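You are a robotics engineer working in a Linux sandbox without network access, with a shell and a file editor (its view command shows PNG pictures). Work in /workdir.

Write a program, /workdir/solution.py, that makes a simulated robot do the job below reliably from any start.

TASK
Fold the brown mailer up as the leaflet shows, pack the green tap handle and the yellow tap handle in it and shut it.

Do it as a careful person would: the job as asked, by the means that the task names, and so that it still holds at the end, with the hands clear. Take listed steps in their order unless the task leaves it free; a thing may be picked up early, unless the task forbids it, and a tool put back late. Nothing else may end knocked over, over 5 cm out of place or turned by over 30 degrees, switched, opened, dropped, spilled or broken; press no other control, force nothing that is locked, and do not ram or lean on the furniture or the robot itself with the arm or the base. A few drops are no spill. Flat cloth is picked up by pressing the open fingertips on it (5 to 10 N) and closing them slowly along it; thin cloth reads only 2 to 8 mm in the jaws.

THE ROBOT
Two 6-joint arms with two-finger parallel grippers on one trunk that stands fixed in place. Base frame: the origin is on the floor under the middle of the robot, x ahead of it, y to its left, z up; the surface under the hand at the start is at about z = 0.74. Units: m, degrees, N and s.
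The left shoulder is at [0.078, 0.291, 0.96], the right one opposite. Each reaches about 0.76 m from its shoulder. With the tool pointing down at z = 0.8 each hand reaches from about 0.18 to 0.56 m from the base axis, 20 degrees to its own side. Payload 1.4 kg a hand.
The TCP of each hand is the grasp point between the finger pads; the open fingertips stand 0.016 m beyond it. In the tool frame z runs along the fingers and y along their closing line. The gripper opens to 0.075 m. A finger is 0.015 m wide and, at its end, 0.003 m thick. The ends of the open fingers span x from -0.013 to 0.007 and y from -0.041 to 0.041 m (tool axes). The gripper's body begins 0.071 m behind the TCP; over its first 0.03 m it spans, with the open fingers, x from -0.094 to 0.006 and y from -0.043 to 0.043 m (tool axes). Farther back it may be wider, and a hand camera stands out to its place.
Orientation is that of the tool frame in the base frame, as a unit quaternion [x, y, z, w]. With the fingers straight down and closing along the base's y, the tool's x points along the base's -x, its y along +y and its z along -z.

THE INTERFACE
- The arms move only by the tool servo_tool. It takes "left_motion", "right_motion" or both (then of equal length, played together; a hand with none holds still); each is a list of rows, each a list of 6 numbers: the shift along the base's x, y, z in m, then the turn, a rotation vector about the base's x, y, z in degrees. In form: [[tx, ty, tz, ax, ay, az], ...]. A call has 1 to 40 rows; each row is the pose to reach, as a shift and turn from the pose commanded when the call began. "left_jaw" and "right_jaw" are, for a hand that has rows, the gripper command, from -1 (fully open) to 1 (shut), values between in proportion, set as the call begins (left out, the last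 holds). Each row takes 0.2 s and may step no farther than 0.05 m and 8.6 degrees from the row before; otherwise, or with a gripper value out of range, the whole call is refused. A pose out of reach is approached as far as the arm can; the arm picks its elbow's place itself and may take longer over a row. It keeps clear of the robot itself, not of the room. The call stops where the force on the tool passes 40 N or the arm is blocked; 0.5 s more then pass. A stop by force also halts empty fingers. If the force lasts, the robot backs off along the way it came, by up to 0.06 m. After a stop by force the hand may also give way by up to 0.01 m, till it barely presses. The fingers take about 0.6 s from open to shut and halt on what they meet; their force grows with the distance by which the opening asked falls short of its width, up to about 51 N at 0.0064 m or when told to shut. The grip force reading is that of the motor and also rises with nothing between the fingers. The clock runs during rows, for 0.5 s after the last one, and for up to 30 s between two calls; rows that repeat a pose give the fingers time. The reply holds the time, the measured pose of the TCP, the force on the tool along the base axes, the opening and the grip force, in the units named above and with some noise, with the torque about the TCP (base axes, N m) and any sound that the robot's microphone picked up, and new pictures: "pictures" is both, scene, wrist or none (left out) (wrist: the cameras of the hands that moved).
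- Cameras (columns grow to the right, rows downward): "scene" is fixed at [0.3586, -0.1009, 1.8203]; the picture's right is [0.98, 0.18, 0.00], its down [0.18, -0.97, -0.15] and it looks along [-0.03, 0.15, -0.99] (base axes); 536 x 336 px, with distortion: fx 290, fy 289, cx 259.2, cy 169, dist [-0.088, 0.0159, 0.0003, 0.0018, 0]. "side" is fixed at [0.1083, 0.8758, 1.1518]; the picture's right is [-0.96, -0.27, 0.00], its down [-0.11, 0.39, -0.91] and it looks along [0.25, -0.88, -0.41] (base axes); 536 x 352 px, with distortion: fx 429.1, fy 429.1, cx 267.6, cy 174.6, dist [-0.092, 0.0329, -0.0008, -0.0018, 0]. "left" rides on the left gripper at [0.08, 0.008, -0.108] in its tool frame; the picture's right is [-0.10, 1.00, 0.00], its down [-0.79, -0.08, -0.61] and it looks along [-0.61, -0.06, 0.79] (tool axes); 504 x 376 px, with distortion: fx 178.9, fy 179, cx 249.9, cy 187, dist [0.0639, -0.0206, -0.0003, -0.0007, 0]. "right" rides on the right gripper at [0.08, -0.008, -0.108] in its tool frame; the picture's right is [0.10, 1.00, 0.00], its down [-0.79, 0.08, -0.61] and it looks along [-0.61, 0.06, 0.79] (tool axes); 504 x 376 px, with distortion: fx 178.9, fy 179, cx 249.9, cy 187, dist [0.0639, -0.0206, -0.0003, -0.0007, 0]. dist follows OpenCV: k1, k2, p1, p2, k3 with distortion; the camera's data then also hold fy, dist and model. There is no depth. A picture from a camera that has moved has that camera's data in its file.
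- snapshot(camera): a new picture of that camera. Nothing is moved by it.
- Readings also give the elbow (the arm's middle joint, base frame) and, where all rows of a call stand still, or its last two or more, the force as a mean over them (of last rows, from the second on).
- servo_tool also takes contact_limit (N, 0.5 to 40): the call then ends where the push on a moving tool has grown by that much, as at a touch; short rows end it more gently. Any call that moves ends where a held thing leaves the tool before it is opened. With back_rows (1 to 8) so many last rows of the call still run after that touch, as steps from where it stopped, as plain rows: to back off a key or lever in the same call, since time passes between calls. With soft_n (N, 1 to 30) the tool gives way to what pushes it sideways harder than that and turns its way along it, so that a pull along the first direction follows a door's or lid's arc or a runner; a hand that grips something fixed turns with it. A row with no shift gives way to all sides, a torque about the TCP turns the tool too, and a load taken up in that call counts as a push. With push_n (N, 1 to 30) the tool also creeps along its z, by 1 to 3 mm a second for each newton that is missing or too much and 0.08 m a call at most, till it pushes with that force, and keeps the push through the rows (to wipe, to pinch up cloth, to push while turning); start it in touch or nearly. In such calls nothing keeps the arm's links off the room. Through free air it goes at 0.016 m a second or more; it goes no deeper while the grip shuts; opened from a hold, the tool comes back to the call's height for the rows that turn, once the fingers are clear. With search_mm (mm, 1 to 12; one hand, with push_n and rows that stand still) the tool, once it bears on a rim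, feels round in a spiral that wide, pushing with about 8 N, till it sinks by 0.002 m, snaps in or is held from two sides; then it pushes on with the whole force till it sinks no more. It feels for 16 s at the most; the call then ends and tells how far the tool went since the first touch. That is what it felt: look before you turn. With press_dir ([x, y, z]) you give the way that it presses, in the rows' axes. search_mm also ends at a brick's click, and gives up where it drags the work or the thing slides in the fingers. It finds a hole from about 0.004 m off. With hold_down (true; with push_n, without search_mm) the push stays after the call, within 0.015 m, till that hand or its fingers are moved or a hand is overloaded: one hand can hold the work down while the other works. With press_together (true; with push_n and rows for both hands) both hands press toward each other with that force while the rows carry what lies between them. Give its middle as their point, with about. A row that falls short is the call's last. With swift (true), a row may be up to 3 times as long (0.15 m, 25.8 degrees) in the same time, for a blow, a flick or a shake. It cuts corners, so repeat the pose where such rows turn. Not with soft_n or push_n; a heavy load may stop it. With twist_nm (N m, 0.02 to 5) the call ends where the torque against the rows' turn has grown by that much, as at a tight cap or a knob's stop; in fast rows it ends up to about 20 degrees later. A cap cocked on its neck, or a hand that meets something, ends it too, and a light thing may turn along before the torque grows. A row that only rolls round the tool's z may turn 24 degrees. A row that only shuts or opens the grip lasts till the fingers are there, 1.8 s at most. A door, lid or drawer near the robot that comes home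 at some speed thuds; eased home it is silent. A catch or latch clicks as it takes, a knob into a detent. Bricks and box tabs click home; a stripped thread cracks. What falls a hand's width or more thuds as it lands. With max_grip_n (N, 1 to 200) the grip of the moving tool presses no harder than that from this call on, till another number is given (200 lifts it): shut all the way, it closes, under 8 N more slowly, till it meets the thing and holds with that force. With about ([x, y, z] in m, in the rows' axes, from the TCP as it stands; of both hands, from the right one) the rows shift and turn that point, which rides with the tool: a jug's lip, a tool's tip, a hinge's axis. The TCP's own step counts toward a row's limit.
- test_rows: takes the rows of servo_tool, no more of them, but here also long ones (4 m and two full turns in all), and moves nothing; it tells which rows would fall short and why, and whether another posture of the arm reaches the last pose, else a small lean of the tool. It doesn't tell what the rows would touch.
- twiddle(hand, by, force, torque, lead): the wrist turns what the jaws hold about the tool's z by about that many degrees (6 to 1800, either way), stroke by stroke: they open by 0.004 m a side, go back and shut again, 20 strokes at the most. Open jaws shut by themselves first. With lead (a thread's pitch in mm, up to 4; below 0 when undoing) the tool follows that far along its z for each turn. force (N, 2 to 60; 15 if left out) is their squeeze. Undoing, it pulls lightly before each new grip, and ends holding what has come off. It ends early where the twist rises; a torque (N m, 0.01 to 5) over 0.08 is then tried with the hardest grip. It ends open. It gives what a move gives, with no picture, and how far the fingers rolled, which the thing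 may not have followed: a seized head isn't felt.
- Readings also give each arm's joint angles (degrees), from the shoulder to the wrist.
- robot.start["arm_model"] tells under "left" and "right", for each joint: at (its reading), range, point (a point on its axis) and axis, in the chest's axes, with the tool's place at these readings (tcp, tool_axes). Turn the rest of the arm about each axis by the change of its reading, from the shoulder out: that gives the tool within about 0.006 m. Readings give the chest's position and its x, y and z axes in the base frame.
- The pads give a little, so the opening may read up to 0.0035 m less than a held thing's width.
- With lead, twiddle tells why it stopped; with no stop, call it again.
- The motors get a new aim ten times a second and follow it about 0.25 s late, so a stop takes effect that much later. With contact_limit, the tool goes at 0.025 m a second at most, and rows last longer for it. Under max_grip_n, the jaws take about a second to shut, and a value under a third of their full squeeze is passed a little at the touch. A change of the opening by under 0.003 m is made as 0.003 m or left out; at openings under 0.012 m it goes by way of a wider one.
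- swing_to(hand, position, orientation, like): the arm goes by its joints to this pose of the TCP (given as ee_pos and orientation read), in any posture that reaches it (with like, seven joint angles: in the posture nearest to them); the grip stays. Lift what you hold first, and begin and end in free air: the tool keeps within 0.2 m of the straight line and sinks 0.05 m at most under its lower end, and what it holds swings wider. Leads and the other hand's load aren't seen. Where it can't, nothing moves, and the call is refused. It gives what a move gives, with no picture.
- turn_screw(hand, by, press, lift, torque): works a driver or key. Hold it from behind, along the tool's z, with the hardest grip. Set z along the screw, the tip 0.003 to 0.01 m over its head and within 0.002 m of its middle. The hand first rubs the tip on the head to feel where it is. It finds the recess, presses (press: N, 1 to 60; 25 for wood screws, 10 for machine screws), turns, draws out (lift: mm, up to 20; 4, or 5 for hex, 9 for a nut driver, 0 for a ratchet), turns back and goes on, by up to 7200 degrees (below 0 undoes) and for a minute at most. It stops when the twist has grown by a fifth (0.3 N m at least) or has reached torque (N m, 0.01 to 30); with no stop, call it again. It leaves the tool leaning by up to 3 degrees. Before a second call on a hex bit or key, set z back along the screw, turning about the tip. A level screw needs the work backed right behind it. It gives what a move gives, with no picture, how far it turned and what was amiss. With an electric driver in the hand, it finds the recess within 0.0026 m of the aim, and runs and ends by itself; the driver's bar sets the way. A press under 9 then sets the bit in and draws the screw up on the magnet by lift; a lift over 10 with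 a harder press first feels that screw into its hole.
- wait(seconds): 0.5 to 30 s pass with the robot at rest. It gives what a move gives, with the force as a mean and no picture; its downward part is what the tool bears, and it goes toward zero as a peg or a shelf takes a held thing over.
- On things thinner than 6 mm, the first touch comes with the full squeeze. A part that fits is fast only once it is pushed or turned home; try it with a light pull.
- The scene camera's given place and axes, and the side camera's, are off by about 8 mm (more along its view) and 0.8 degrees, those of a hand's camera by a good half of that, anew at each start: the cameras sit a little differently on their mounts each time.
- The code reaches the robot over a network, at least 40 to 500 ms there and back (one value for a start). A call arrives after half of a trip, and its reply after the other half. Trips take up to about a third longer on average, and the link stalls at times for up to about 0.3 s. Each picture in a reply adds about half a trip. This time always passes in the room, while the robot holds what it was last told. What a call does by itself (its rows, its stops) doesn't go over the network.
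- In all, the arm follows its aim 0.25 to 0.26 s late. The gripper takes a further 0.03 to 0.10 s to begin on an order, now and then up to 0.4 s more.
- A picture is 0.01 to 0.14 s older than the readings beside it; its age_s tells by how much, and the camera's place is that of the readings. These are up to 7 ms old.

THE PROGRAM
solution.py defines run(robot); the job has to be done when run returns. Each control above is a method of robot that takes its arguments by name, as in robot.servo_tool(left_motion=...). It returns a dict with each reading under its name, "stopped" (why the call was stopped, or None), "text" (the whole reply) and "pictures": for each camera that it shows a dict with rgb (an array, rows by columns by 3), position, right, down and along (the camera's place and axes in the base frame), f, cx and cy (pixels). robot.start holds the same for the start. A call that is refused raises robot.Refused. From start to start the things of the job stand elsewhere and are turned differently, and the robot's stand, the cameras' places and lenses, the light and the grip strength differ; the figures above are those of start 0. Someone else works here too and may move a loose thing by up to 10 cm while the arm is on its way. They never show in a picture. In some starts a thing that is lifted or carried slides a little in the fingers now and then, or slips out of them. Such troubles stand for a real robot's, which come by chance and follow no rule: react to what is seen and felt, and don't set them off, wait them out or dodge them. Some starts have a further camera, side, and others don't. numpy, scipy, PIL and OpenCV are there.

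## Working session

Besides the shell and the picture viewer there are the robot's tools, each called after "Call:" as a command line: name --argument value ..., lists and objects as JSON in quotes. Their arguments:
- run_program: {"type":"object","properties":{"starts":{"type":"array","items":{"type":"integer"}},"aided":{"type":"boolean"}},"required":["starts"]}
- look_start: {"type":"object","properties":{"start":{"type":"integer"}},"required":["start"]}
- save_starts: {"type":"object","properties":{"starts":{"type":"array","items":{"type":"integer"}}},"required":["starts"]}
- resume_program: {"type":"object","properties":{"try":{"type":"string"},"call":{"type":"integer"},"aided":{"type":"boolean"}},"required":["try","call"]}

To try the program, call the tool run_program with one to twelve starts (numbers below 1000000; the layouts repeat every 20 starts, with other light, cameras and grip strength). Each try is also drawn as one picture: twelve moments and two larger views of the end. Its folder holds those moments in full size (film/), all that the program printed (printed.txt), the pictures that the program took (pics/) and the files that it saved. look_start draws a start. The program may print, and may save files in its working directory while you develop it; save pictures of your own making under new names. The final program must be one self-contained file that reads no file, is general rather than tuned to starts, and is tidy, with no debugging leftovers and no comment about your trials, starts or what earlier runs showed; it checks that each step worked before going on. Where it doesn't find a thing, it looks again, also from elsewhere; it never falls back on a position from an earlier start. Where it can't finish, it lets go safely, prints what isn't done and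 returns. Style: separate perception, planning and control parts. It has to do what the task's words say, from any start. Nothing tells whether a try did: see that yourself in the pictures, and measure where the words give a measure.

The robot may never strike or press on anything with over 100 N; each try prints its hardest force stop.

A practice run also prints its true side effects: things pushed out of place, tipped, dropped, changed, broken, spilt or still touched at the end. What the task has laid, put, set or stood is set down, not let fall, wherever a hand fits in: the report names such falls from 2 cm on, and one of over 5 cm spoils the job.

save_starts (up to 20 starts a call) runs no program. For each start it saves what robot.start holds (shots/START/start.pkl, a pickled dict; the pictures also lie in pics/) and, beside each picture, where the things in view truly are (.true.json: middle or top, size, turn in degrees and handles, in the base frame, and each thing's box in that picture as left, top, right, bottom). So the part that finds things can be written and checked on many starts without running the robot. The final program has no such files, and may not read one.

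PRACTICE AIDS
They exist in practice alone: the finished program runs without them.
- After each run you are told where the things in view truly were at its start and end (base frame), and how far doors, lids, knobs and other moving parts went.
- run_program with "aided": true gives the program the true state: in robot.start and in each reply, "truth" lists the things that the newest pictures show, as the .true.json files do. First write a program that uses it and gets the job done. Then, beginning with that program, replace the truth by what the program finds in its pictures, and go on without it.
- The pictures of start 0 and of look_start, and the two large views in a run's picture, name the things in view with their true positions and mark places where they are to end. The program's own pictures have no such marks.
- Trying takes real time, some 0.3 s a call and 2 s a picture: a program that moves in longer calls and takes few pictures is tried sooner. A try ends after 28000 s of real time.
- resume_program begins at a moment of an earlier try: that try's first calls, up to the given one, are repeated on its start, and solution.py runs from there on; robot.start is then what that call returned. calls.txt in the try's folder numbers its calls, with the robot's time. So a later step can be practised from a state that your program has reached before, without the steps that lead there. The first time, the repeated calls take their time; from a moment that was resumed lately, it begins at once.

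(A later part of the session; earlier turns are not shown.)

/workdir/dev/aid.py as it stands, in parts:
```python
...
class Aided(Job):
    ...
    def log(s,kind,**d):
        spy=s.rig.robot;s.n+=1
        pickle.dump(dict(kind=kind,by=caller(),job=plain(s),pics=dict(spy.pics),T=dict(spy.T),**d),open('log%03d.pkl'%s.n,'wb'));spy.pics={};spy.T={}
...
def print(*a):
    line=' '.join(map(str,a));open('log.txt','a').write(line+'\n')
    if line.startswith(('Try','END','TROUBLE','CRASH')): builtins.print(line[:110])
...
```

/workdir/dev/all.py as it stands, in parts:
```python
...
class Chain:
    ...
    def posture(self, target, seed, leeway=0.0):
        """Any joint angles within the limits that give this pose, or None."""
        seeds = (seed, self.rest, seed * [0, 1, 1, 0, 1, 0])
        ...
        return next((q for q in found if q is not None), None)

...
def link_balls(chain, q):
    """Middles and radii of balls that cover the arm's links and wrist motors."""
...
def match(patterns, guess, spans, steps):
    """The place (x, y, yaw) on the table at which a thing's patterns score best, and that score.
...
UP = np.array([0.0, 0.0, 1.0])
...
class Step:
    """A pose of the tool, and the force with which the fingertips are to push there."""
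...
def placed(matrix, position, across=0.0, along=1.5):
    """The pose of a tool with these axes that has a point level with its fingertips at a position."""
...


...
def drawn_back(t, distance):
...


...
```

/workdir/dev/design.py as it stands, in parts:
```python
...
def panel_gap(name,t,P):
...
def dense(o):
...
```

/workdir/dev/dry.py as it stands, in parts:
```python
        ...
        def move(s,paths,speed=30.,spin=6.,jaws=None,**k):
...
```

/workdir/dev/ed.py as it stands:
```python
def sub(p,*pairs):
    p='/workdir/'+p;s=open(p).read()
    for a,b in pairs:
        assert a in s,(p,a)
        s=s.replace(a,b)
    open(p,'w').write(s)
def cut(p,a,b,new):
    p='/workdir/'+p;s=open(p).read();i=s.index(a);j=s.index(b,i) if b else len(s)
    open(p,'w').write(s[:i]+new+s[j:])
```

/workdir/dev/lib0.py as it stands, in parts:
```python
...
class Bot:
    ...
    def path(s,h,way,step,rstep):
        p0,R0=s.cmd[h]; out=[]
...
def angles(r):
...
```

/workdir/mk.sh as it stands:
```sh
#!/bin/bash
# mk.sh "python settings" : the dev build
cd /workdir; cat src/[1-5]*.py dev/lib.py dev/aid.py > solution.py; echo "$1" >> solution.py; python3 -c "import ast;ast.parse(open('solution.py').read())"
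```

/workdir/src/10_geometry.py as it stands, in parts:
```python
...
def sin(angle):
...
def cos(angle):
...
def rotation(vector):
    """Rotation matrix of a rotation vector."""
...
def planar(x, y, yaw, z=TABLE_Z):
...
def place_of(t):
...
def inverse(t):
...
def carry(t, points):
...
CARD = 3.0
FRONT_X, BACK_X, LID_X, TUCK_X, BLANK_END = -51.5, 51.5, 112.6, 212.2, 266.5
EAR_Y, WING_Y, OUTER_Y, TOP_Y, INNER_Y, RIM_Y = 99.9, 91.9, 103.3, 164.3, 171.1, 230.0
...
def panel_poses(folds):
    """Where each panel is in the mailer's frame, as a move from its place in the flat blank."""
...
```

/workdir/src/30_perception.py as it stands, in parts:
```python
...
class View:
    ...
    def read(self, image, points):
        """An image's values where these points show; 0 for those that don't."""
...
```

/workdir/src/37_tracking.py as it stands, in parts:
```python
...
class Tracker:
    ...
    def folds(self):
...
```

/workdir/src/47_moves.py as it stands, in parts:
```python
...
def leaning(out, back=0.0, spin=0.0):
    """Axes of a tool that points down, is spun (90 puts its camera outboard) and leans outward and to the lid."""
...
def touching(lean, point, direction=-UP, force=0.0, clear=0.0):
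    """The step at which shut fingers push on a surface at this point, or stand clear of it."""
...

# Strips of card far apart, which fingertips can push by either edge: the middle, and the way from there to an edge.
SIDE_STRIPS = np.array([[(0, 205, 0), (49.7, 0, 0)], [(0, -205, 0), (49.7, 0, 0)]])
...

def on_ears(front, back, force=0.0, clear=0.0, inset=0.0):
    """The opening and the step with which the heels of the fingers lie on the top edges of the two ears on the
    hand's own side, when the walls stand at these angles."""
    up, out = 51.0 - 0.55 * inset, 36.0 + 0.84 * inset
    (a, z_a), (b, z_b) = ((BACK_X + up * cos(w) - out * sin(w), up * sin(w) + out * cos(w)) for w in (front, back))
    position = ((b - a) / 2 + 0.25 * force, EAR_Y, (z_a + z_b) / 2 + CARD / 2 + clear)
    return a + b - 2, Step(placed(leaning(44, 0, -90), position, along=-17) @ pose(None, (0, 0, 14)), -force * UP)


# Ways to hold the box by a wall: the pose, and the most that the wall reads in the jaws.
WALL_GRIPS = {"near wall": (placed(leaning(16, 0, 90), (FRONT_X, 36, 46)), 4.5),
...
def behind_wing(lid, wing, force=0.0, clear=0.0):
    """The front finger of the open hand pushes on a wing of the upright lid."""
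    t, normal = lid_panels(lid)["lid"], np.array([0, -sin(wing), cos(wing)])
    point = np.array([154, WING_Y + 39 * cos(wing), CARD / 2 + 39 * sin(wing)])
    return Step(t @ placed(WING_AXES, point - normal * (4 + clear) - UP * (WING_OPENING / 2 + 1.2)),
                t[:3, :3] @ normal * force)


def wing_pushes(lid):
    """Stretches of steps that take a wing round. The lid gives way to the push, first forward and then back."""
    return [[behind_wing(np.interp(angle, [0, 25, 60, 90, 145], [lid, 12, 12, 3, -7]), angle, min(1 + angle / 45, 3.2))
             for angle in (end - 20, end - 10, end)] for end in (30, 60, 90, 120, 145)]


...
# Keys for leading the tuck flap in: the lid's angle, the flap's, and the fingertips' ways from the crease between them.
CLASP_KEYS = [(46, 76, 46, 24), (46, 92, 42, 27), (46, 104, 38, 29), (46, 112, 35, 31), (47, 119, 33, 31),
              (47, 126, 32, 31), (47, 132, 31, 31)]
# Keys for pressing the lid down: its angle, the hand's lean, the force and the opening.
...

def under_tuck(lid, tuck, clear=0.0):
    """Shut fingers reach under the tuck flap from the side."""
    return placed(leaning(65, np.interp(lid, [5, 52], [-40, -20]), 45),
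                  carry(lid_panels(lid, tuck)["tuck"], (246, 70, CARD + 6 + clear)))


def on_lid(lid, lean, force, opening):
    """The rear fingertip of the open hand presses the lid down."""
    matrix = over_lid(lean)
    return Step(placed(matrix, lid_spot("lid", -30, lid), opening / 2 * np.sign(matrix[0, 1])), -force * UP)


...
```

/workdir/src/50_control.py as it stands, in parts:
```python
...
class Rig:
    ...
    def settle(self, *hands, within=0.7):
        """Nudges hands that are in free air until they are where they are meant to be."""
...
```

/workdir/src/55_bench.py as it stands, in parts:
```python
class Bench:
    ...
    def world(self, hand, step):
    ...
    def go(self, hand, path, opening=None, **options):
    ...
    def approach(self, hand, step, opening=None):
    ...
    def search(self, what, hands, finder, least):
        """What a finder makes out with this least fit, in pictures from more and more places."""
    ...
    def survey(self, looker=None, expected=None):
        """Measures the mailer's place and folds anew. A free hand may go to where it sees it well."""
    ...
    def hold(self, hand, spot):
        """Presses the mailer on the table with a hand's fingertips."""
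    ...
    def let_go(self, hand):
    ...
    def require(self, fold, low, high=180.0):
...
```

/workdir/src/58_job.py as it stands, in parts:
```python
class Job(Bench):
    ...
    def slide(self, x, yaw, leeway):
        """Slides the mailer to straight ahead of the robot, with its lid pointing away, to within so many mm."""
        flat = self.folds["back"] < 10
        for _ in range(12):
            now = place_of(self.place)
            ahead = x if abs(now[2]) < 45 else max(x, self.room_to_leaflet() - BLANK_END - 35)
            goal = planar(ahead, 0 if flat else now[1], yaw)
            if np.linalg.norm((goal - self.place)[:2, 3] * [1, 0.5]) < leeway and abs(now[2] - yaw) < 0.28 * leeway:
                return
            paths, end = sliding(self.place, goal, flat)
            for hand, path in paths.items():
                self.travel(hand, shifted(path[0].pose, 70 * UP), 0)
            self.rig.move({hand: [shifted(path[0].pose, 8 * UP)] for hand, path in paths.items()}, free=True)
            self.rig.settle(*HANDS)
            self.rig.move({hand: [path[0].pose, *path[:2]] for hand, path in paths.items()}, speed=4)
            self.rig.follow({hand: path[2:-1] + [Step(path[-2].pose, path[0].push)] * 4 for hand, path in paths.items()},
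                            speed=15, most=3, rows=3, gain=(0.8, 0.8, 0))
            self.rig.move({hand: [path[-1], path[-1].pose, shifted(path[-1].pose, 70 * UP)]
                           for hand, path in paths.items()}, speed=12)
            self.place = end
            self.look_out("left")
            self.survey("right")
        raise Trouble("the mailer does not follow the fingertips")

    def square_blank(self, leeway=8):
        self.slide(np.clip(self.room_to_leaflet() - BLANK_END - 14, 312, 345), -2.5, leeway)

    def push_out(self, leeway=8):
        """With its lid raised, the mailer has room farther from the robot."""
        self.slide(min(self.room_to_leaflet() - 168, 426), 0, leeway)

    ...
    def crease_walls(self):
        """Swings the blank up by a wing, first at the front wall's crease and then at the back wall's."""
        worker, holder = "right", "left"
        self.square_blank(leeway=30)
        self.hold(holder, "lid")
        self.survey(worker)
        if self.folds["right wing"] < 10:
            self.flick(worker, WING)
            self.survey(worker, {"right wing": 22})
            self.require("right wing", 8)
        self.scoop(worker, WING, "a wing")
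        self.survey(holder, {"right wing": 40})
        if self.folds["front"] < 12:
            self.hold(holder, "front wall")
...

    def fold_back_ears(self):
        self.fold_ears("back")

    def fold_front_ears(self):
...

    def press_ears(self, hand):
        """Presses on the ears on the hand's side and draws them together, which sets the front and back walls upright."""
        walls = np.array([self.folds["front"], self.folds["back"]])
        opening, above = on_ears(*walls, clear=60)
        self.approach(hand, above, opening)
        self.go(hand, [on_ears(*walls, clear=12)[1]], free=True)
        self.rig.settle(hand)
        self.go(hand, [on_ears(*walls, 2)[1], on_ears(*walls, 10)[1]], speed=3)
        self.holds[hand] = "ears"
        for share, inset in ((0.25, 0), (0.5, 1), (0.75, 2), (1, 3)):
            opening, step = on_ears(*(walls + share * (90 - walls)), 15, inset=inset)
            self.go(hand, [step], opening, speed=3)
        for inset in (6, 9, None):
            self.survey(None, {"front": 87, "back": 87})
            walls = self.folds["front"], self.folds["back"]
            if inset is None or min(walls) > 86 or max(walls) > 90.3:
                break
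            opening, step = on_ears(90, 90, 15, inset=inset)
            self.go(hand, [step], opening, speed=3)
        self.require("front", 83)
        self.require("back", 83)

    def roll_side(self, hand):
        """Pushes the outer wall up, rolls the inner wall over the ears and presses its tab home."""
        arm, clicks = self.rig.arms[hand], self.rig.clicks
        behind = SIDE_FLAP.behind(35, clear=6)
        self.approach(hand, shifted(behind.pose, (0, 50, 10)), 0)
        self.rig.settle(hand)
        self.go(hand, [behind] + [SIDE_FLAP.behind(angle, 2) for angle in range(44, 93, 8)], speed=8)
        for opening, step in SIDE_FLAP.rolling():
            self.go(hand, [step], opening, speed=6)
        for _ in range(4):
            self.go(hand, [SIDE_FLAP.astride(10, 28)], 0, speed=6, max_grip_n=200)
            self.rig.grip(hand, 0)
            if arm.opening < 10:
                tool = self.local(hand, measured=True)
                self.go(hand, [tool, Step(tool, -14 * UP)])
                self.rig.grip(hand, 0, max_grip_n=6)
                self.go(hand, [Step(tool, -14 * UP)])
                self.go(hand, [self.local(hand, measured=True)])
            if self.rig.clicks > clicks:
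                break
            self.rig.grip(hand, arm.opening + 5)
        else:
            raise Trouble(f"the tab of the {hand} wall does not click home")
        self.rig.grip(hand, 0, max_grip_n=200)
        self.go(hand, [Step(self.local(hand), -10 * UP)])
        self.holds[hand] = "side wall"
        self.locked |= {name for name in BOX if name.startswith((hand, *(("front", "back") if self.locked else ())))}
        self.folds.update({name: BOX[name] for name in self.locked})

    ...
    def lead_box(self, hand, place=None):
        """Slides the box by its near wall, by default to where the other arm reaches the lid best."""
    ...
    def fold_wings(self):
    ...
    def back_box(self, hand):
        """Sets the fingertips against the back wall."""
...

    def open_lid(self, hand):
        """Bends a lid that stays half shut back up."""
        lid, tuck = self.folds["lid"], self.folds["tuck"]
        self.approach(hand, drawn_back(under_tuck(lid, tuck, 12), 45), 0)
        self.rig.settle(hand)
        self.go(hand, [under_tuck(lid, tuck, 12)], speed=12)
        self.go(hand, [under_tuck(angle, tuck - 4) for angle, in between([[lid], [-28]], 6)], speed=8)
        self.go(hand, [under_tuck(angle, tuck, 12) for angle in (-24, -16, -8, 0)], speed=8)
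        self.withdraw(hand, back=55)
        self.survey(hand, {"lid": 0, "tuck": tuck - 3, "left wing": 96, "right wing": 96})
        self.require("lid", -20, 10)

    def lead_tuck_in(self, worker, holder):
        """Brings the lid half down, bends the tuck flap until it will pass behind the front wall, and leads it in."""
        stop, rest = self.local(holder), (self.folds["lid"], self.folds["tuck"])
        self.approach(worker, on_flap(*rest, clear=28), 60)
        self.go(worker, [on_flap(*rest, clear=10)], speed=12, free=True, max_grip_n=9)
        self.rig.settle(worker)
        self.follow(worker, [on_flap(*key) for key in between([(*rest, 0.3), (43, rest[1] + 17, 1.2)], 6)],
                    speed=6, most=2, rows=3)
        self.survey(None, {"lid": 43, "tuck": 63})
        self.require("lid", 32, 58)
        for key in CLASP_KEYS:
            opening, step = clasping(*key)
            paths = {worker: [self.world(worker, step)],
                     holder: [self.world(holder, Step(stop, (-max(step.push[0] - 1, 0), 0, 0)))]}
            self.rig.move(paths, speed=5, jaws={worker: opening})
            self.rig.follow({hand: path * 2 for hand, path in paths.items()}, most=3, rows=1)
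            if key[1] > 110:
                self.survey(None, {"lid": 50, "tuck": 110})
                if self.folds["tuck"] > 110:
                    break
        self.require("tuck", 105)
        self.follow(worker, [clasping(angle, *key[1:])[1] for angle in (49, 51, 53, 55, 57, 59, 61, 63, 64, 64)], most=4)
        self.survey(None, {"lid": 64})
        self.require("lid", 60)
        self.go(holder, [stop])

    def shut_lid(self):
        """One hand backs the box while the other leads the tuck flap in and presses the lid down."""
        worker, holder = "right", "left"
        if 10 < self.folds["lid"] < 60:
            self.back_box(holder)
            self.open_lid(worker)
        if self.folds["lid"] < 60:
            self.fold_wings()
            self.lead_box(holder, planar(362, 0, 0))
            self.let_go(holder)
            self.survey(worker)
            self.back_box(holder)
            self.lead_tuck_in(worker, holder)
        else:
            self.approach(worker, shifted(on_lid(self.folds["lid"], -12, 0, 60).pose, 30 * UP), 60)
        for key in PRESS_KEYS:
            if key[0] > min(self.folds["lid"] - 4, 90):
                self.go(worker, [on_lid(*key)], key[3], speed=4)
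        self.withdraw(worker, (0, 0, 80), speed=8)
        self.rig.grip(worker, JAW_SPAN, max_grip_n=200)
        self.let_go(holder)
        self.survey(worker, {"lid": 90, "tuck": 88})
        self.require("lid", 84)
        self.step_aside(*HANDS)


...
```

```bash
cd /workdir/dev; sed -n 40,80p design.py; cat > e34.py <<'EOF'
from design import *
a=ARM['left']
for X in (315,330,351):
  for lean in ((30,-20),(30,-8),(30,2),(40,-8),(40,2),(40,6),(45,6)):
    t=planar(X,0,-3)@touching((*lean,90),np.array([-32,-10,CARD])).pose
    q=a.chain.posture(t,a.q);inv=inverse(planar(X,0,-3))
    H=carry(inv@t,dense(0));m,r=link_balls(a.chain,q);m=carry(inv,m)
    out=[]
    for B in (147,156):
        for lid in np.arange(-90,0,1.):
            P=panel_poses({'back':B,'lid':lid})
            if min(panel_gap(n,P[n],H).min() for n in('lid','tuck'))<0: break
        g=np.minimum(panel_gap('tuck',P['tuck'],m),panel_gap('lid',P['lid'],m))-r
        out.append(f"B{B} lid{lid:.0f} fore {g[8:18].min():.0f} w1 {g[18:20].min():.0f} w2 {g[20:].min():.0f}")
    print(X,lean,*out,'wrist',m[17].round())
EOF
python3 e34.py
```

```text
def ik(h,t,seed=None):
    ch=ARM[h].chain
    for sd in ([seed] if seed is not None else [])+[ARM[h].q,ARM[h].q*[0,1,1,.3,1,0]]:
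        q=ch.solve(t,sd)
        if q is not None and ch.margin(q)>-40: return q
def crossing(name,t,T,o):
    """depth by which a panel cuts through the solid hand"""
    c=np.array([[*p[:2],1.5] for p in PANELS[name][3]])
    return 0
def gaps(tool,o,folds,x,other=None,skip=(),leaf=None,y=0,near=14,root=np.eye(4),pushes=None):
    M=planar(x,y,0);c=dense(int(o));P=carry(tool,c);g={}
    far=c[:,2]<16-near
    for n,t in panel_poses(folds).items():
        if n in skip: continue
        d=panel_gap(n,root@t,P[far]).min()
        if d<25: g[n]=d
    g['table']=P[c[:,2]<-20,2].min()
    if pushes:
        k=(c[:,2]<2)&(c[:,2]>-12);g['side']=-carry(inverse(root@panel_poses(folds)[pushes]),P[k])[:,2].max()+6
    q=ik('left',M@tool)
    if q is None: g['joint']=-50;return g
    sh=Shape(ARM['left'].chain,q,o);g['joint']=ARM['left'].chain.margin(q);g['trunk']=sh.gap_to(trunk_distance)
    g['table']=min(g['table'],(sh.middles[:,2]-sh.radii).min()-740)
    leaf=leaf or max(580,x+275)
    g['leaf']=sh.gap_to(lambda p:np.maximum((leaf-p[:,0])*cos(25)+(p[:,2]-740)*sin(25),p[:,2]-1010))
    if other is not None:
        q2=ik('right',M@mirror(other[0]))
        g['arm']=sh.gap(Shape(ARM['right'].chain,q2,other[1])) if q2 is not None else -99
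    return g
def fmt(g,lim=20): return ' '.join(f"{k.replace('left ','L').replace('right ','R')}={v:.0f}" for k,v in sorted(g.items(),key=lambda kv:kv[1]) if v<lim)
def worst(gs): return {k:min(g[k] for g in gs if k in g) for k in {k for g in gs for k in g}}
def report(label,tool,o,folds,xs,**k): print(label,fmt(worst([gaps(tool,o,folds,x,**k) for x in xs])))
def best(label,make,start,o,folds,xs,pull=0.002,**k):
    def cost(p):
        g=worst([gaps(make(*p),o,folds,x,**k) for x in xs])
        return sum(np.exp(-min(v,40)/5) for v in g.values())+pull*((p-start)**2).sum()/100
    start=np.array(start,float)
    r=minimize(cost,start,method='Nelder-Mead',options=dict(initial_simplex=np.vstack([start,start+12*np.eye(len(start))]),maxfev=120,xatol=1,fatol=1e-3))
    report(f'{label} {np.round(r.x).astype(int).tolist()}:',make(*r.x),o,folds,xs,**k);return r.x
315 (30, -20) B147 lid-43 fore 46 w1 38 w2 2 B156 lid-55 fore 50 w1 42 w2 8 wrist [-121.   75.  236.]
315 (30, -8) B147 lid-60 fore 65 w1 56 w2 0 B156 lid-74 fore 78 w1 69 w2 13 wrist [-81.  68. 250.]
315 (30, 2) B147 lid-82 fore 95 w1 87 w2 18 B156 lid-90 fore 94 w1 86 w2 18 wrist [-44.  60. 255.]
315 (40, -8) B147 lid-61 fore 72 w1 66 w2 -0 B156 lid-76 fore 86 w1 79 w2 15 wrist [-88. 103. 234.]
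315 (40, 2) B147 lid-88 fore 109 w1 103 w2 31 B156 lid-90 fore 93 w1 87 w2 16 wrist [-51.  95. 241.]
315 (40, 6) B147 lid-90 fore 102 w1 96 w2 22 B156 lid-90 fore 81 w1 76 w2 3 wrist [-36.  91. 242.]
315 (45, 6) B147 lid-90 fore 101 w1 96 w2 19 B156 lid-90 fore 81 w1 77 w2 -0 wrist [-40. 107. 233.]
330 (30, -20) B147 lid-43 fore 47 w1 39 w2 1 B156 lid-55 fore 51 w1 43 w2 8 wrist [-122.   74.  236.]
330 (30, -8) B147 lid-60 fore 66 w1 57 w2 -1 B156 lid-74 fore 79 w1 69 w2 12 wrist [-82.  67. 250.]
330 (30, 2) B147 lid-82 fore 95 w1 87 w2 16 B156 lid-90 fore 94 w1 87 w2 17 wrist [-44.  59. 256.]
330 (40, -8) B147 lid-61 fore 72 w1 66 w2 -2 B156 lid-76 fore 86 w1 80 w2 13 wrist [-89. 101. 235.]
330 (40, 2) B147 lid-88 fore 110 w1 103 w2 29 B156 lid-90 fore 93 w1 87 w2 14 wrist [-51.  93. 242.]
330 (40, 6) B147 lid-90 fore 102 w1 96 w2 20 B156 lid-90 fore 81 w1 76 w2 1 wrist [-35.  90. 243.]
330 (45, 6) B147 lid-90 fore 101 w1 96 w2 17 B156 lid-90 fore 81 w1 77 w2 -2 wrist [-39. 106. 234.]
351 (30, -20) B147 lid-43 fore 48 w1 41 w2 -1 B156 lid-55 fore 53 w1 45 w2 6 wrist [-124.   73.  236.]
351 (30, -8) B147 lid-60 fore 66 w1 58 w2 -3 B156 lid-74 fore 79 w1 70 w2 10 wrist [-82.  65. 251.]
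351 (30, 2) B147 lid-82 fore 95 w1 87 w2 14 B156 lid-90 fore 94 w1 87 w2 15 wrist [-44.  58. 256.]
351 (40, -8) B147 lid-61 fore 72 w1 67 w2 -4 B156 lid-76 fore 87 w1 81 w2 11 wrist [-89.  99. 235.]
351 (40, 2) B147 lid-88 fore 110 w1 103 w2 27 B156 lid-90 fore 93 w1 87 w2 11 wrist [-51.  91. 242.]
351 (40, 6) B147 lid-90 fore 102 w1 96 w2 17 B156 lid-90 fore 80 w1 76 w2 -1 wrist [-35.  88. 244.]
351 (45, 6) B147 lid-90 fore 101 w1 96 w2 15 B156 lid-90 fore 80 w1 77 w2 -5 wrist [-38. 104. 235.]
```

```bash
cd /workdir; sed -n '/^== 11/,$p' runs/082_start121/log.txt | cut -c1-150 | head -75
```

```text
== 11 fold the tuck flap call 814 t 1457
56 fold_tuck c818 [430.8, -11.9, 3.6] d[1, 1, 0] e[-0.6, 1.7, 0.3] fit348  | 
  pinch the near wall 2.4
57 fold_tuck c837 [375.6, 3.5, -1.2] d[0, -1, 0] e[-1.3, 1.4, 0.6] fit207  | 
  pinch the tuck flap 2.0
58 fold_tuck c851 [375.5, 3.2, -1.2] d[0, 0, 0] e[-1.4, 1.2, 0.6] fit192 lid=-10 | 
== 12 fold the wings call 852 t 1528
  c857 l 91,134,99 m-2,-2,-2 p0,0,0 o54 box1,-1,-1 
  c859 l 82,133,101 m0,-1,0 p-1,0,0 o54 box1,-1,-1 lid=-7 Lw=5
  c861 l 73,132,102 m0,0,1 p-1,-1,0 o54 box1,-1,-1 Lw=10
  c863 l 66,131,106 m-1,0,-1 p-1,-1,0 o54 box1,-1,-1 lid=2 Lw=13
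  c865 l 56,129,105 m-1,0,-1 p-2,-1,0 o54 box1,-1,-1 Lw=24
  c867 l 52,127,104 m-3,-2,-1 p-1,-1,0 o54 box1,-1,-1 lid=7 Lw=30
  c869 l 44,120,101 m0,1,1 p-2,-2,0 o54 box1,-1,-1 Lw=47
  c871 l 39,115,100 m1,1,1 p-2,-2,0 o54 box1,-1,-1 Lw=60
  c873 l 38,108,100 m0,1,1 p-1,-2,0 o54 box1,-1,-1 Lw=71
  c875 l 37,103,101 m1,1,1 p-1,-2,0 o54 box1,-1,-1 Lw=81
  c877 l 39,96,103 m-1,1,-1 p0,-2,1 o54 box1,-1,-1 Lw=90
  c879 l 38,86,101 m2,4,1 p0,-3,0 o54 box1,-1,-1 lid=-7 Lw=103
  c881 l 46,85,106 m-3,-2,-3 p1,-1,1 o54 box1,-1,-1 lid=-8 Lw=106
  c883 l 46,76,104 m-1,0,-1 p1,-2,0 o54 box1,-1,-1 Lw=118
  c885 l 54,69,107 m-4,2,-4 p2,-2,0 o54 box1,-1,-1 lid=-13 tuck=49 Lw=128
  c887 l 57,66,106 m-2,0,-3 p2,-1,-1 o54 box1,-1,-1 Lw=135
  c889 l 62,63,105 m-3,0,-2 p2,-1,-1 o54 box1,-1,-1 Lw=141
  c891 l 44,63,100 m1,-2,3 p0,0,0 o34 box1,-1,-1 lid=-9 Lw=138
  c893 l 48,62,101 m1,-1,2 p0,0,0 o18 box1,-1,-1 lid=-6 Lw=156
  c895 l 48,62,101 m2,-1,2 p0,0,0 o6 box1,-1,-1 lid=-1 Lw=172
  pinch a folded wing 6.0
  c898 l 51,66,103 m1,0,0 p0,0,0 o54 box1,-1,-1 lid=-9 Lw=134
  c900 l 46,112,103 m-1,1,0 p0,0,0 o54 box1,-1,-1 Lw=96
59 fold_wing c905 [374.9, 2.7, -1.2] d[-1, -1, 0] e[-2.0, 0.6, 0.6] fit202  | 
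60 fold_wings c912 [375.8, 2.1, -0.9] d[1, -1, 0] e[-1.0, 0.0, 0.9] fit326  | 
  pinch the near wall 2.4
61 fold_wings c926 [376.9, -3.2, 1.6] d[1, 1, 1] e[-1.8, 0.8, 0.3] fit208  | 
  c930 r 91,132,100 m-2,1,-3 p0,0,0 o54 box2,-1,0 
  c932 r 80,131,103 m2,-1,-2 p-1,0,0 o54 box2,-1,0 
  c934 r 70,130,103 m3,-1,0 p0,0,-1 o54 box2,-1,0 Rw=29
  c936 r 65,130,104 m0,-1,1 p0,1,-1 o54 box2,-1,0 Rw=34
  c938 r 57,128,103 m-2,0,2 p0,0,-1 o54 box2,-1,0 Rw=40
  c940 r 48,123,101 m2,-2,2 p-1,1,0 o54 box2,-1,0 Rw=52
  c942 r 44,121,102 m0,0,0 p-2,0,0 o54 box2,-1,0 Rw=56
  c944 r 39,114,100 m1,-2,1 p-2,1,1 o54 box2,-1,0 Rw=66
  c946 r 34,106,100 m4,-4,1 p-1,2,0 o54 box2,-1,0 Rw=36
  c948 r 37,101,102 m1,-2,0 p0,1,0 o54 box2,-1,0 
  c950 r 41,96,103 m-2,-1,-1 p0,1,0 o54 box2,-1,0 
  c952 r 38,82,106 m2,-8,-3 p0,3,0 o54 box2,-1,0 lid=-5
  c954 r 45,82,105 m-3,-1,-3 p1,0,0 o54 box2,-1,0 
  c956 r 47,77,106 m-1,0,-3 p1,0,0 o54 box2,-1,0 
  c958 r 53,66,109 m-2,-5,-6 p2,2,0 o54 box2,-1,0 
  c960 r 59,65,105 m-3,-1,-3 p2,0,-1 o54 box2,-1,0 Rw=30
  c962 r 61,64,103 m-2,1,-1 p1,-1,-1 o54 box2,-1,0 Rw=28
  c964 r 45,60,104 m0,-1,-1 p0,0,0 o34 box2,-1,0 Rw=38
  c966 r 50,63,104 m-1,3,-1 p0,0,0 o18 box2,1,1 Rw=21
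  c968 r 52,64,104 m-2,4,-1 p0,0,0 o2 box2,1,1 lid=-1 Rw=3
  pinch a folded wing 2.2
Try 1 to fold the wings: the right fingers did not get hold of a folded wing.
  at ['fold_wings:2281', 'fold_wing:2266', 'pinch:2483', 'pinch:1833']
  state F=90 lid=-1 Lfe=90 Lo=90 Lt=84 Li=95 Lw=96 Rbe=90 Ro=90 Rt=83 Ri=96 Rw=3
63 take_stock c985 [378.3, -1.4, 2.1] d[1, 2, 0] e[-0.4, 0.5, 0.8] fit373 Rw=17 | 
64 fold_wings c988 [378.3, -1.5, 2.1] d[0, 0, 0] e[-0.4, 0.5, 0.8] fit373  | 
  pinch the near wall 2.4
65 fold_wings c1003 [375.9, -3.3, 1.6] d[0, 1, 1] e[-1.8, 0.7, 0.4] fit217 lid=-6 | 
  c1009 r 89,133,103 m-2,1,-4 p0,0,0 o54 box2,-1,0 
  c1011 r 78,132,105 m1,0,-3 p-1,0,0 o54 box2,-1,0 
  c1013 r 71,130,102 m1,-1,2 p0,1,-1 o54 box2,-1,0 Rw=26
  c1015 r 62,130,104 m2,-1,2 p-1,0,-1 o54 box2,-1,0 Rw=35
  c1017 r 54,128,105 m1,0,0 p-1,0,0 o54 box2,-1,0 Rw=43
  c1019 r 48,123,103 m1,-2,0 p-1,1,0 o54 box2,-1,0 Rw=51
  c1021 r 43,120,102 m2,-1,0 p-1,1,0 o54 box2,-1,0 Rw=58
  c1023 r 37,112,100 m3,-4,1 p-1,1,0 o54 box2,-1,0 Rw=26
  c1025 r 35,105,101 m3,-5,0 p-1,2,0 o54 box2,-1,0 
  c1027 r 40,102,103 m-2,-1,-2 p-1,1,0 o54 box2,-1,0 
  c1029 r 39,95,103 m-1,-2,-1 p-1,0,1 o54 box2,-1,0 
  c1031 r 41,83,107 m-1,-7,-5 p0,3,0 o54 box2,-1,0 
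  c1033 r 43,82,105 m-1,-1,-2 p0,0,0 o54 box2,-1,0 
```

```bash
cd /workdir; python3 - <<'EOF'
import re,glob
for f in sorted(glob.glob('runs/082_*/log.txt')):
    t=open(f).read()
    if '== 12' not in t: continue
    t=t[t.index('== 11'):];t=t[:t.index('== 13')] if '== 13' in t else t
    lid=None;w={'L':0,'R':25};out={'l':[],'r':[]}
    for l in t.split('\n'):
        m=re.search(r' lid=(-?\d+)',l.split('|')[0])
        if m: lid=int(m[1])
        for s in 'LR':
            m=re.search(s+r'w=(-?\d+)',l.split('|')[0])
            if m: w[s]=int(m[1])
        m=re.match(r'  c\d+ ([lr]) (-?\d+),(-?\d+),(-?\d+)',l)
        if m and len(out[m[1]])<14: out[m[1]].append(f"{w[m[1].upper()]}/{lid}")
    for s in 'lr': print(f[14:17],s,' '.join(out[s]))
EOF
```

```text
113 l 0/-11 6/-11 11/-11 13/-11 22/7 29/7 50/10 56/10 71/10 81/10 91/-3 103/-6 108/-6 118/-6
113 r 25/-8 25/-8 26/-8 32/-8 39/-8 47/-8 54/-8 63/-8 75/-8 81/-8 91/-8 103/-6 108/-8 118/-8
118 l 0/-12 7/-12 11/-12 14/-12 19/-12 24/8 31/8 51/8 58/8 72/8 81/8 89/8 103/-7 107/-7
118 r 25/-9 25/-9 25/-9 29/-9 40/-9 47/-9 50/-9 61/-9 74/-9 82/-9 89/-9 104/-8 108/-8 118/-8
119 l 0/-9 6/-9 11/-9 13/-9 27/-9 33/-9 46/-9 60/-9 68/-9 79/-9 88/-9 100/-6 108/-6 116/-10
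119 r 25/-9 25/-9 25/-9 34/-9 39/-9 50/-9 53/-9 66/-9 75/-9 82/-9 90/-9 103/-7 107/-7 117/-7
120 l 0/-9 7/-9 10/-9 13/-9 19/-9 28/9 51/11 56/11 68/11 83/11 92/11 105/-5 111/-7 121/-7
120 r 22/-5 22/-5 22/-5 31/-5 36/-5 46/-5 49/-5 61/-5 73/-5 78/-5 90/-5 104/-5 108/-5 119/-5
121 l 0/-10 5/-7 10/-7 13/2 24/2 30/7 47/7 60/7 71/7 81/7 90/7 103/-7 106/-8 118/-8
121 r 25/-9 25/-9 29/-9 34/-9 40/-9 52/-9 56/-9 66/-9 36/-9 36/-9 36/-9 36/-5 36/-5 36/-5
122 l 0/-12 7/-12 11/-12 14/-12 24/-12 28/6 33/6 49/9 63/9 72/9 80/9 92/9 103/-7 107/-7
122 r 25/-9 25/-9 27/-9 31/-9 40/-9 48/-9 54/-9 64/-9 79/-9 82/-9 92/-9 104/-9 111/-9 118/-9
124 l 0/-9 7/-9 10/0 12/6 20/11 31/11 44/11 60/11 71/7 78/7 89/1 105/-3 108/-3 117/-6
124 r 25/-5 25/-5 25/-5 32/-5 41/-5 50/-5 52/-5 58/-5 74/-5 80/-5 87/-5 104/-5 107/-5 118/-6
127 l 0/-12 6/-12 11/-12 13/-12 17/-12 24/7 31/7 50/7 58/7 73/7 78/7 89/7 102/-7 106/-7
127 r 25/-8 25/-8 25/-8 30/-8 40/-8 46/-8 51/-8 61/-8 74/-8 81/-8 90/-8 103/-8 106/-8 116/-8
```

```bash
cd /workdir; cat > /tmp/e.py <<'EOF'
import sys;sys.path.insert(0,'/workdir/dev')
from ed import *
cut('src/47_moves.py','def on_ears(','# Ways to hold the box','''def on_ears(front, back, force=0.0, clear=0.0):
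    """The opening and the step with which the heels of the fingers lie on the top edges of the two ears on the
    hand's own side, when the walls stand at these angles."""
    a, b = (np.array([way * (BACK_X + 51 * cos(angle) - 36 * sin(angle)), EAR_Y, 51 * sin(angle) + 36 * cos(angle)])
            for way, angle in ((-1, front), (1, back)))
    x, _, z = b - a
    tool = placed(rotation([0, -np.degrees(np.arctan2(z, x)), 0]) @ leaning(44, 0, -90),
                  (a + b) / 2 + (2, 0, CARD / 2 + clear), along=-17)
    return np.hypot(x, z) - 2, Step(drawn_back(tool, -14), -force * UP)


''')
cut('src/47_moves.py','def under_tuck(','def on_lid(','')
sub('src/47_moves.py',
('''(46, 112, 35, 31), (47, 119, 33, 31),
              (47, 126, 32, 31), (47, 132, 31, 31)]''','''(46, 112, 35, 31), (47, 119, 33, 31)]'''),
('WING_Y + 39 * cos(wing), CARD / 2 + 39 * sin(wing)','WING_Y + 35 * cos(wing), CARD / 2 + 35 * sin(wing)'),
('[lid, 12, 12, 3, -7]','[lid, 8, 6, 0, -7]'),
('min(1 + angle / 45, 3.2)','min(1 + angle / 40, 3.5)'))
cut('src/58_job.py','    def press_ears(','    def roll_side(','''    def press_ears(self, hand):
        """Presses on the ears on the hand's side and draws them together, until the front and back walls stand
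        just short of upright: only then does a side wall fit between them and over the ears."""
        walls = np.array([self.folds["front"], self.folds["back"]])
        opening, above = on_ears(*walls, clear=60)
        self.approach(hand, above, opening)
        self.go(hand, [on_ears(*walls, clear=12)[1]], free=True)
        self.rig.settle(hand)
        self.go(hand, [on_ears(*walls, 2)[1], on_ears(*walls, 10)[1]], speed=3)
        self.holds[hand] = "ears"
        aims = np.linspace(walls, (89, 89), 5)[1:]
        for _ in range(5):
            for aim in aims:
                opening, step = on_ears(*aim, 15)
                self.go(hand, [step], opening, speed=3, spin=3)
            self.survey(None, {"front": 87, "back": 87})
            short = 88.3 - np.array([self.folds["front"], self.folds["back"]])
            if np.abs(short).max() < 2:
                break
            aims = [np.clip(aim + np.clip(short, -6, 6), 76, 101)]
        self.require("front", 85, 91.3)
        self.require("back", 85, 91.3)

''')
cut('src/58_job.py','    def open_lid(','    def lead_tuck_in(','')
sub('src/58_job.py',
('''            if key[1] > 110:
                self.survey(None, {"lid": 50, "tuck": 110})
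                if self.folds["tuck"] > 110:
                    break
        self.require("tuck", 105)
''',''),
('''        self.survey(None, {"lid": 64})''','''        self.survey(None, {"lid": 64, "tuck": 110})'''),
('''        if 10 < self.folds["lid"] < 60:
            self.back_box(holder)
            self.open_lid(worker)
        if self.folds["lid"] < 60:
            self.fold_wings()
            self.lead_box(holder, planar(362, 0, 0))
            self.let_go(holder)
            self.survey(worker)
            self.back_box(holder)
''','''        if self.folds["lid"] < 10:
            self.fold_wings()
            self.lead_box(holder, planar(362, 0, 0))
            self.let_go(holder)
            self.survey(worker)
        if self.folds["lid"] < 60:
            self.back_box(holder)
'''),
('''        self.require("lid", 84)
''','''        self.require("lid", 84)
        self.require("tuck", 75)
'''),
('''lid pointing away, to within so many mm."""''','''lid pointing away, to within so many tolerances."""'''),
('''            if np.linalg.norm((goal - self.place)[:2, 3] * [1, 0.5]) < leeway and abs(now[2] - yaw) < 0.28 * leeway:
                return
''','''            error = np.abs((place_of(goal) - now) / SLIDING_TOLERANCES).max()
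            if error < leeway:
                return
            leeway += 0.25 * (error < 2)
'''),
('def square_blank(self, leeway=8)','def square_blank(self, leeway=1.0)'),('def push_out(self, leeway=8)','def push_out(self, leeway=1.0)'),
('leeway=30','leeway=3.2'),
('''    def fold_back_ears(self):
''','''    def fold_back_ears(self):
        self.square_blank(leeway=3.2)
'''),
('''        worker, holder = "right", "left"
        self.hold(holder, "floor's front")
        under''','''        worker, holder = "right", "left"
        self.square_blank(leeway=3.2)
        self.hold(holder, "floor's front")
        under'''),
('312, 345','312, 338'))
sub('src/47_moves.py',('# Strips of card far apart','SLIDING_TOLERANCES = np.array([7.0, 16.0, 2.5])\n# Strips of card far apart'))
EOF
python3 /tmp/e.py; cd dev; python3 dry.py 0,3 2>&1 | cut -c1-200; sed -n '/^== 13/,$p' ../runs/082_start124/log.txt | cut -c1-150
```

```text
0 3 crease_walls:214 {'joint': 7}
0 3 crease_walls/hold:220 {'trunk': 2}
0 6 raise_front_wall:257 {'trunk': 3}
3 6 raise_front_wall:257 {'trunk': 4}
== 13 shut the lid call 925 t 1648
60 shut_lid c936 [364.0, -1.1, 0.4] d[2, -1, 0] e[-0.9, -0.2, -0.4] fit281  | 
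61 back_box c945 [364.1, -0.8, 0.4] d[0, 0, 0] e[-0.8, 0.0, -0.4] fit223  | Rw~94/98
  c952 r 58,-17,199 m0,1,1 p0,0,0 o60  lid=-1
  c954 r 46,-17,194 m-2,1,1 p0,0,0 o60  lid=5
  c956 r 30,-18,190 m0,-1,-1 p-1,0,0 o60  lid=11
  c958 r 17,-18,182 m0,-1,0 p-1,0,0 o60  lid=17 tuck=54
  c960 r 7,-18,173 m-1,0,1 p-1,0,0 o60  lid=22 tuck=56
  c962 r -4,-18,164 m0,-1,0 p-1,0,0 o60  lid=28
  c964 r -13,-18,155 m-1,-1,-2 p-1,-1,0 o60  lid=33
  c966 r -22,-18,140 m0,0,1 p-1,0,-1 o60  lid=40 tuck=61
  c968 r -25,-17,133 m-1,0,0 p-1,-1,0 o60  lid=44
62 lead_tuck_in c971 [363.0, -1.4, 0.3] d[-1, -1, 0] e[-0.9, -0.6, -0.5] fit104  | Rw~94/98
  c973 r -29,-18,116 m-2,0,-3 p1,0,-1 o60 box0,1,0 lid=50 tuck=65
  c975 r -29,-18,116 m-2,0,-3 p1,0,-1 o60 box0,1,0 
  c977 r -31,-18,112 m1,0,0 p1,0,-2 o60 box0,1,0 
  c979 r -31,-17,104 m6,0,4 p2,0,-2 o51 box0,1,0 lid=53 tuck=78
  c981 r -31,-17,104 m6,0,4 p2,0,-2 o51 box0,1,0 
  c983 r -26,-17,108 m2,0,1 p3,0,-1 o51 box0,1,0 lid=50 tuck=84
  c985 r -24,-17,105 m5,1,1 p4,0,-2 o46 box-1,1,1 tuck=92
  c987 r -24,-17,105 m5,1,1 p4,0,-2 o46 box-1,1,1 
  c989 r -20,-17,108 m0,0,-1 p5,0,-3 o46 box0,1,1 lid=48 tuck=98
  c991 r -18,-17,108 m2,1,-2 p4,0,-3 o39 box-1,1,1 tuck=104
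  c993 r -18,-17,108 m2,1,-2 p4,0,-3 o39 box-1,1,1 
  c995 r -15,-17,106 m-1,0,0 p5,1,-4 o39 box-1,1,1 tuck=110
63 lead_tuck_in c998 [361.7, -1.4, 0.8] d[-1, 0, 0] e[-0.2, -0.6, -1.0] fit125  | Rw~94/98
  STOP stopped in row 3 (right hand): the held thing left the tool; the commanded pose is now the measured 
  c1001 r -14,-17,103 m0,1,2 p4,0,-4 o35 box0,1,1 lid=50 tuck=116
  c1003 r -14,-17,103 m0,1,2 p4,0,-4 o35 box0,1,1 
  c1005 r -14,-17,104 m0,1,1 p4,0,-3 o34 box0,1,1 
64 lead_tuck_in c1008 [361.5, -1.8, 0.8] d[0, 0, 0] e[-0.4, -0.9, -1.0] fit113  | tuck~103/116 Rw~94/98
  c1010 r -15,-17,102 m3,0,3 p5,0,-4 o34 box0,1,1 lid=51
  c1012 r -15,-17,102 m3,0,3 p5,0,-4 o34 box0,1,1 
  c1014 r -15,-17,103 m2,1,2 p5,0,-3 o34 box0,1,1 
65 lead_tuck_in c1017 [361.5, -1.9, 1.0] d[0, 0, 0] e[-0.4, -1.1, -0.8] fit123  | Rw~94/98
  c1019 r -18,-17,98 m2,0,3 p5,0,-4 o34 box0,1,1 lid=55
  c1021 r -20,-17,94 m2,0,2 p5,0,-3 o34 box0,1,1 lid=58
  c1023 r -22,-17,90 m2,0,1 p6,0,-2 o34 box0,1,1 lid=61
  c1025 r -23,-17,86 m2,0,0 p6,0,-2 o33 box1,1,1 lid=64
  c1027 r -23,-17,85 m1,0,-1 p7,0,-2 o33 box1,1,1 
66 lead_tuck_in c1030 [361.7, -1.7, 0.8] d[0, 0, 0] e[-1.3, -0.8, -1.0] fit162  | Rw~94/98
  c1032 l 65,22,46 m-10,-3,-2 p0,0,0 o0 box8,1,2 lid=62
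  c1034 r -23,-17,87 m-8,0,-6 p0,0,-4 o44 box7,1,2 lid=60 tuck=106
  c1036 r -28,-16,85 m-8,1,-4 p0,0,-4 o49 box5,1,2 lid=63
  c1038 r -29,-18,85 m-12,-1,-7 p0,0,-4 o55 box5,1,2 
  c1040 r -38,-18,71 m-8,0,0 p0,0,-5 o60 box3,1,3 lid=78 tuck=100
  c1042 r -42,-15,56 m-6,3,3 p0,0,-9 o60 box1,-1,3 lid=91 tuck=88
67 shut_lid c1049 [361.3, -3.0, 3.1] d[0, -1, 2] e[-1.6, -0.2, -0.7] fit293  | lid~87/91 Rw~94/98
END t 1802.4
```

```bash
cd /workdir; cat > /tmp/e.py <<'EOF'
import sys;sys.path.insert(0,'/workdir/dev')
from ed import *
sub('src/58_job.py',
('''        self.go(holder, [stop])
''','''        self.rig.move({worker: [Step(self.rig.arms[worker].target, -3 * UP)], holder: [self.world(holder, stop)]})
'''))
EOF
python3 /tmp/e.py; ./mk.sh "UNTIL=99;TRIES=4;TRACE=('press_ears','roll_side','lead_tuck_in','shut_lid');PEEK=()"
```

```text
(no output)
```

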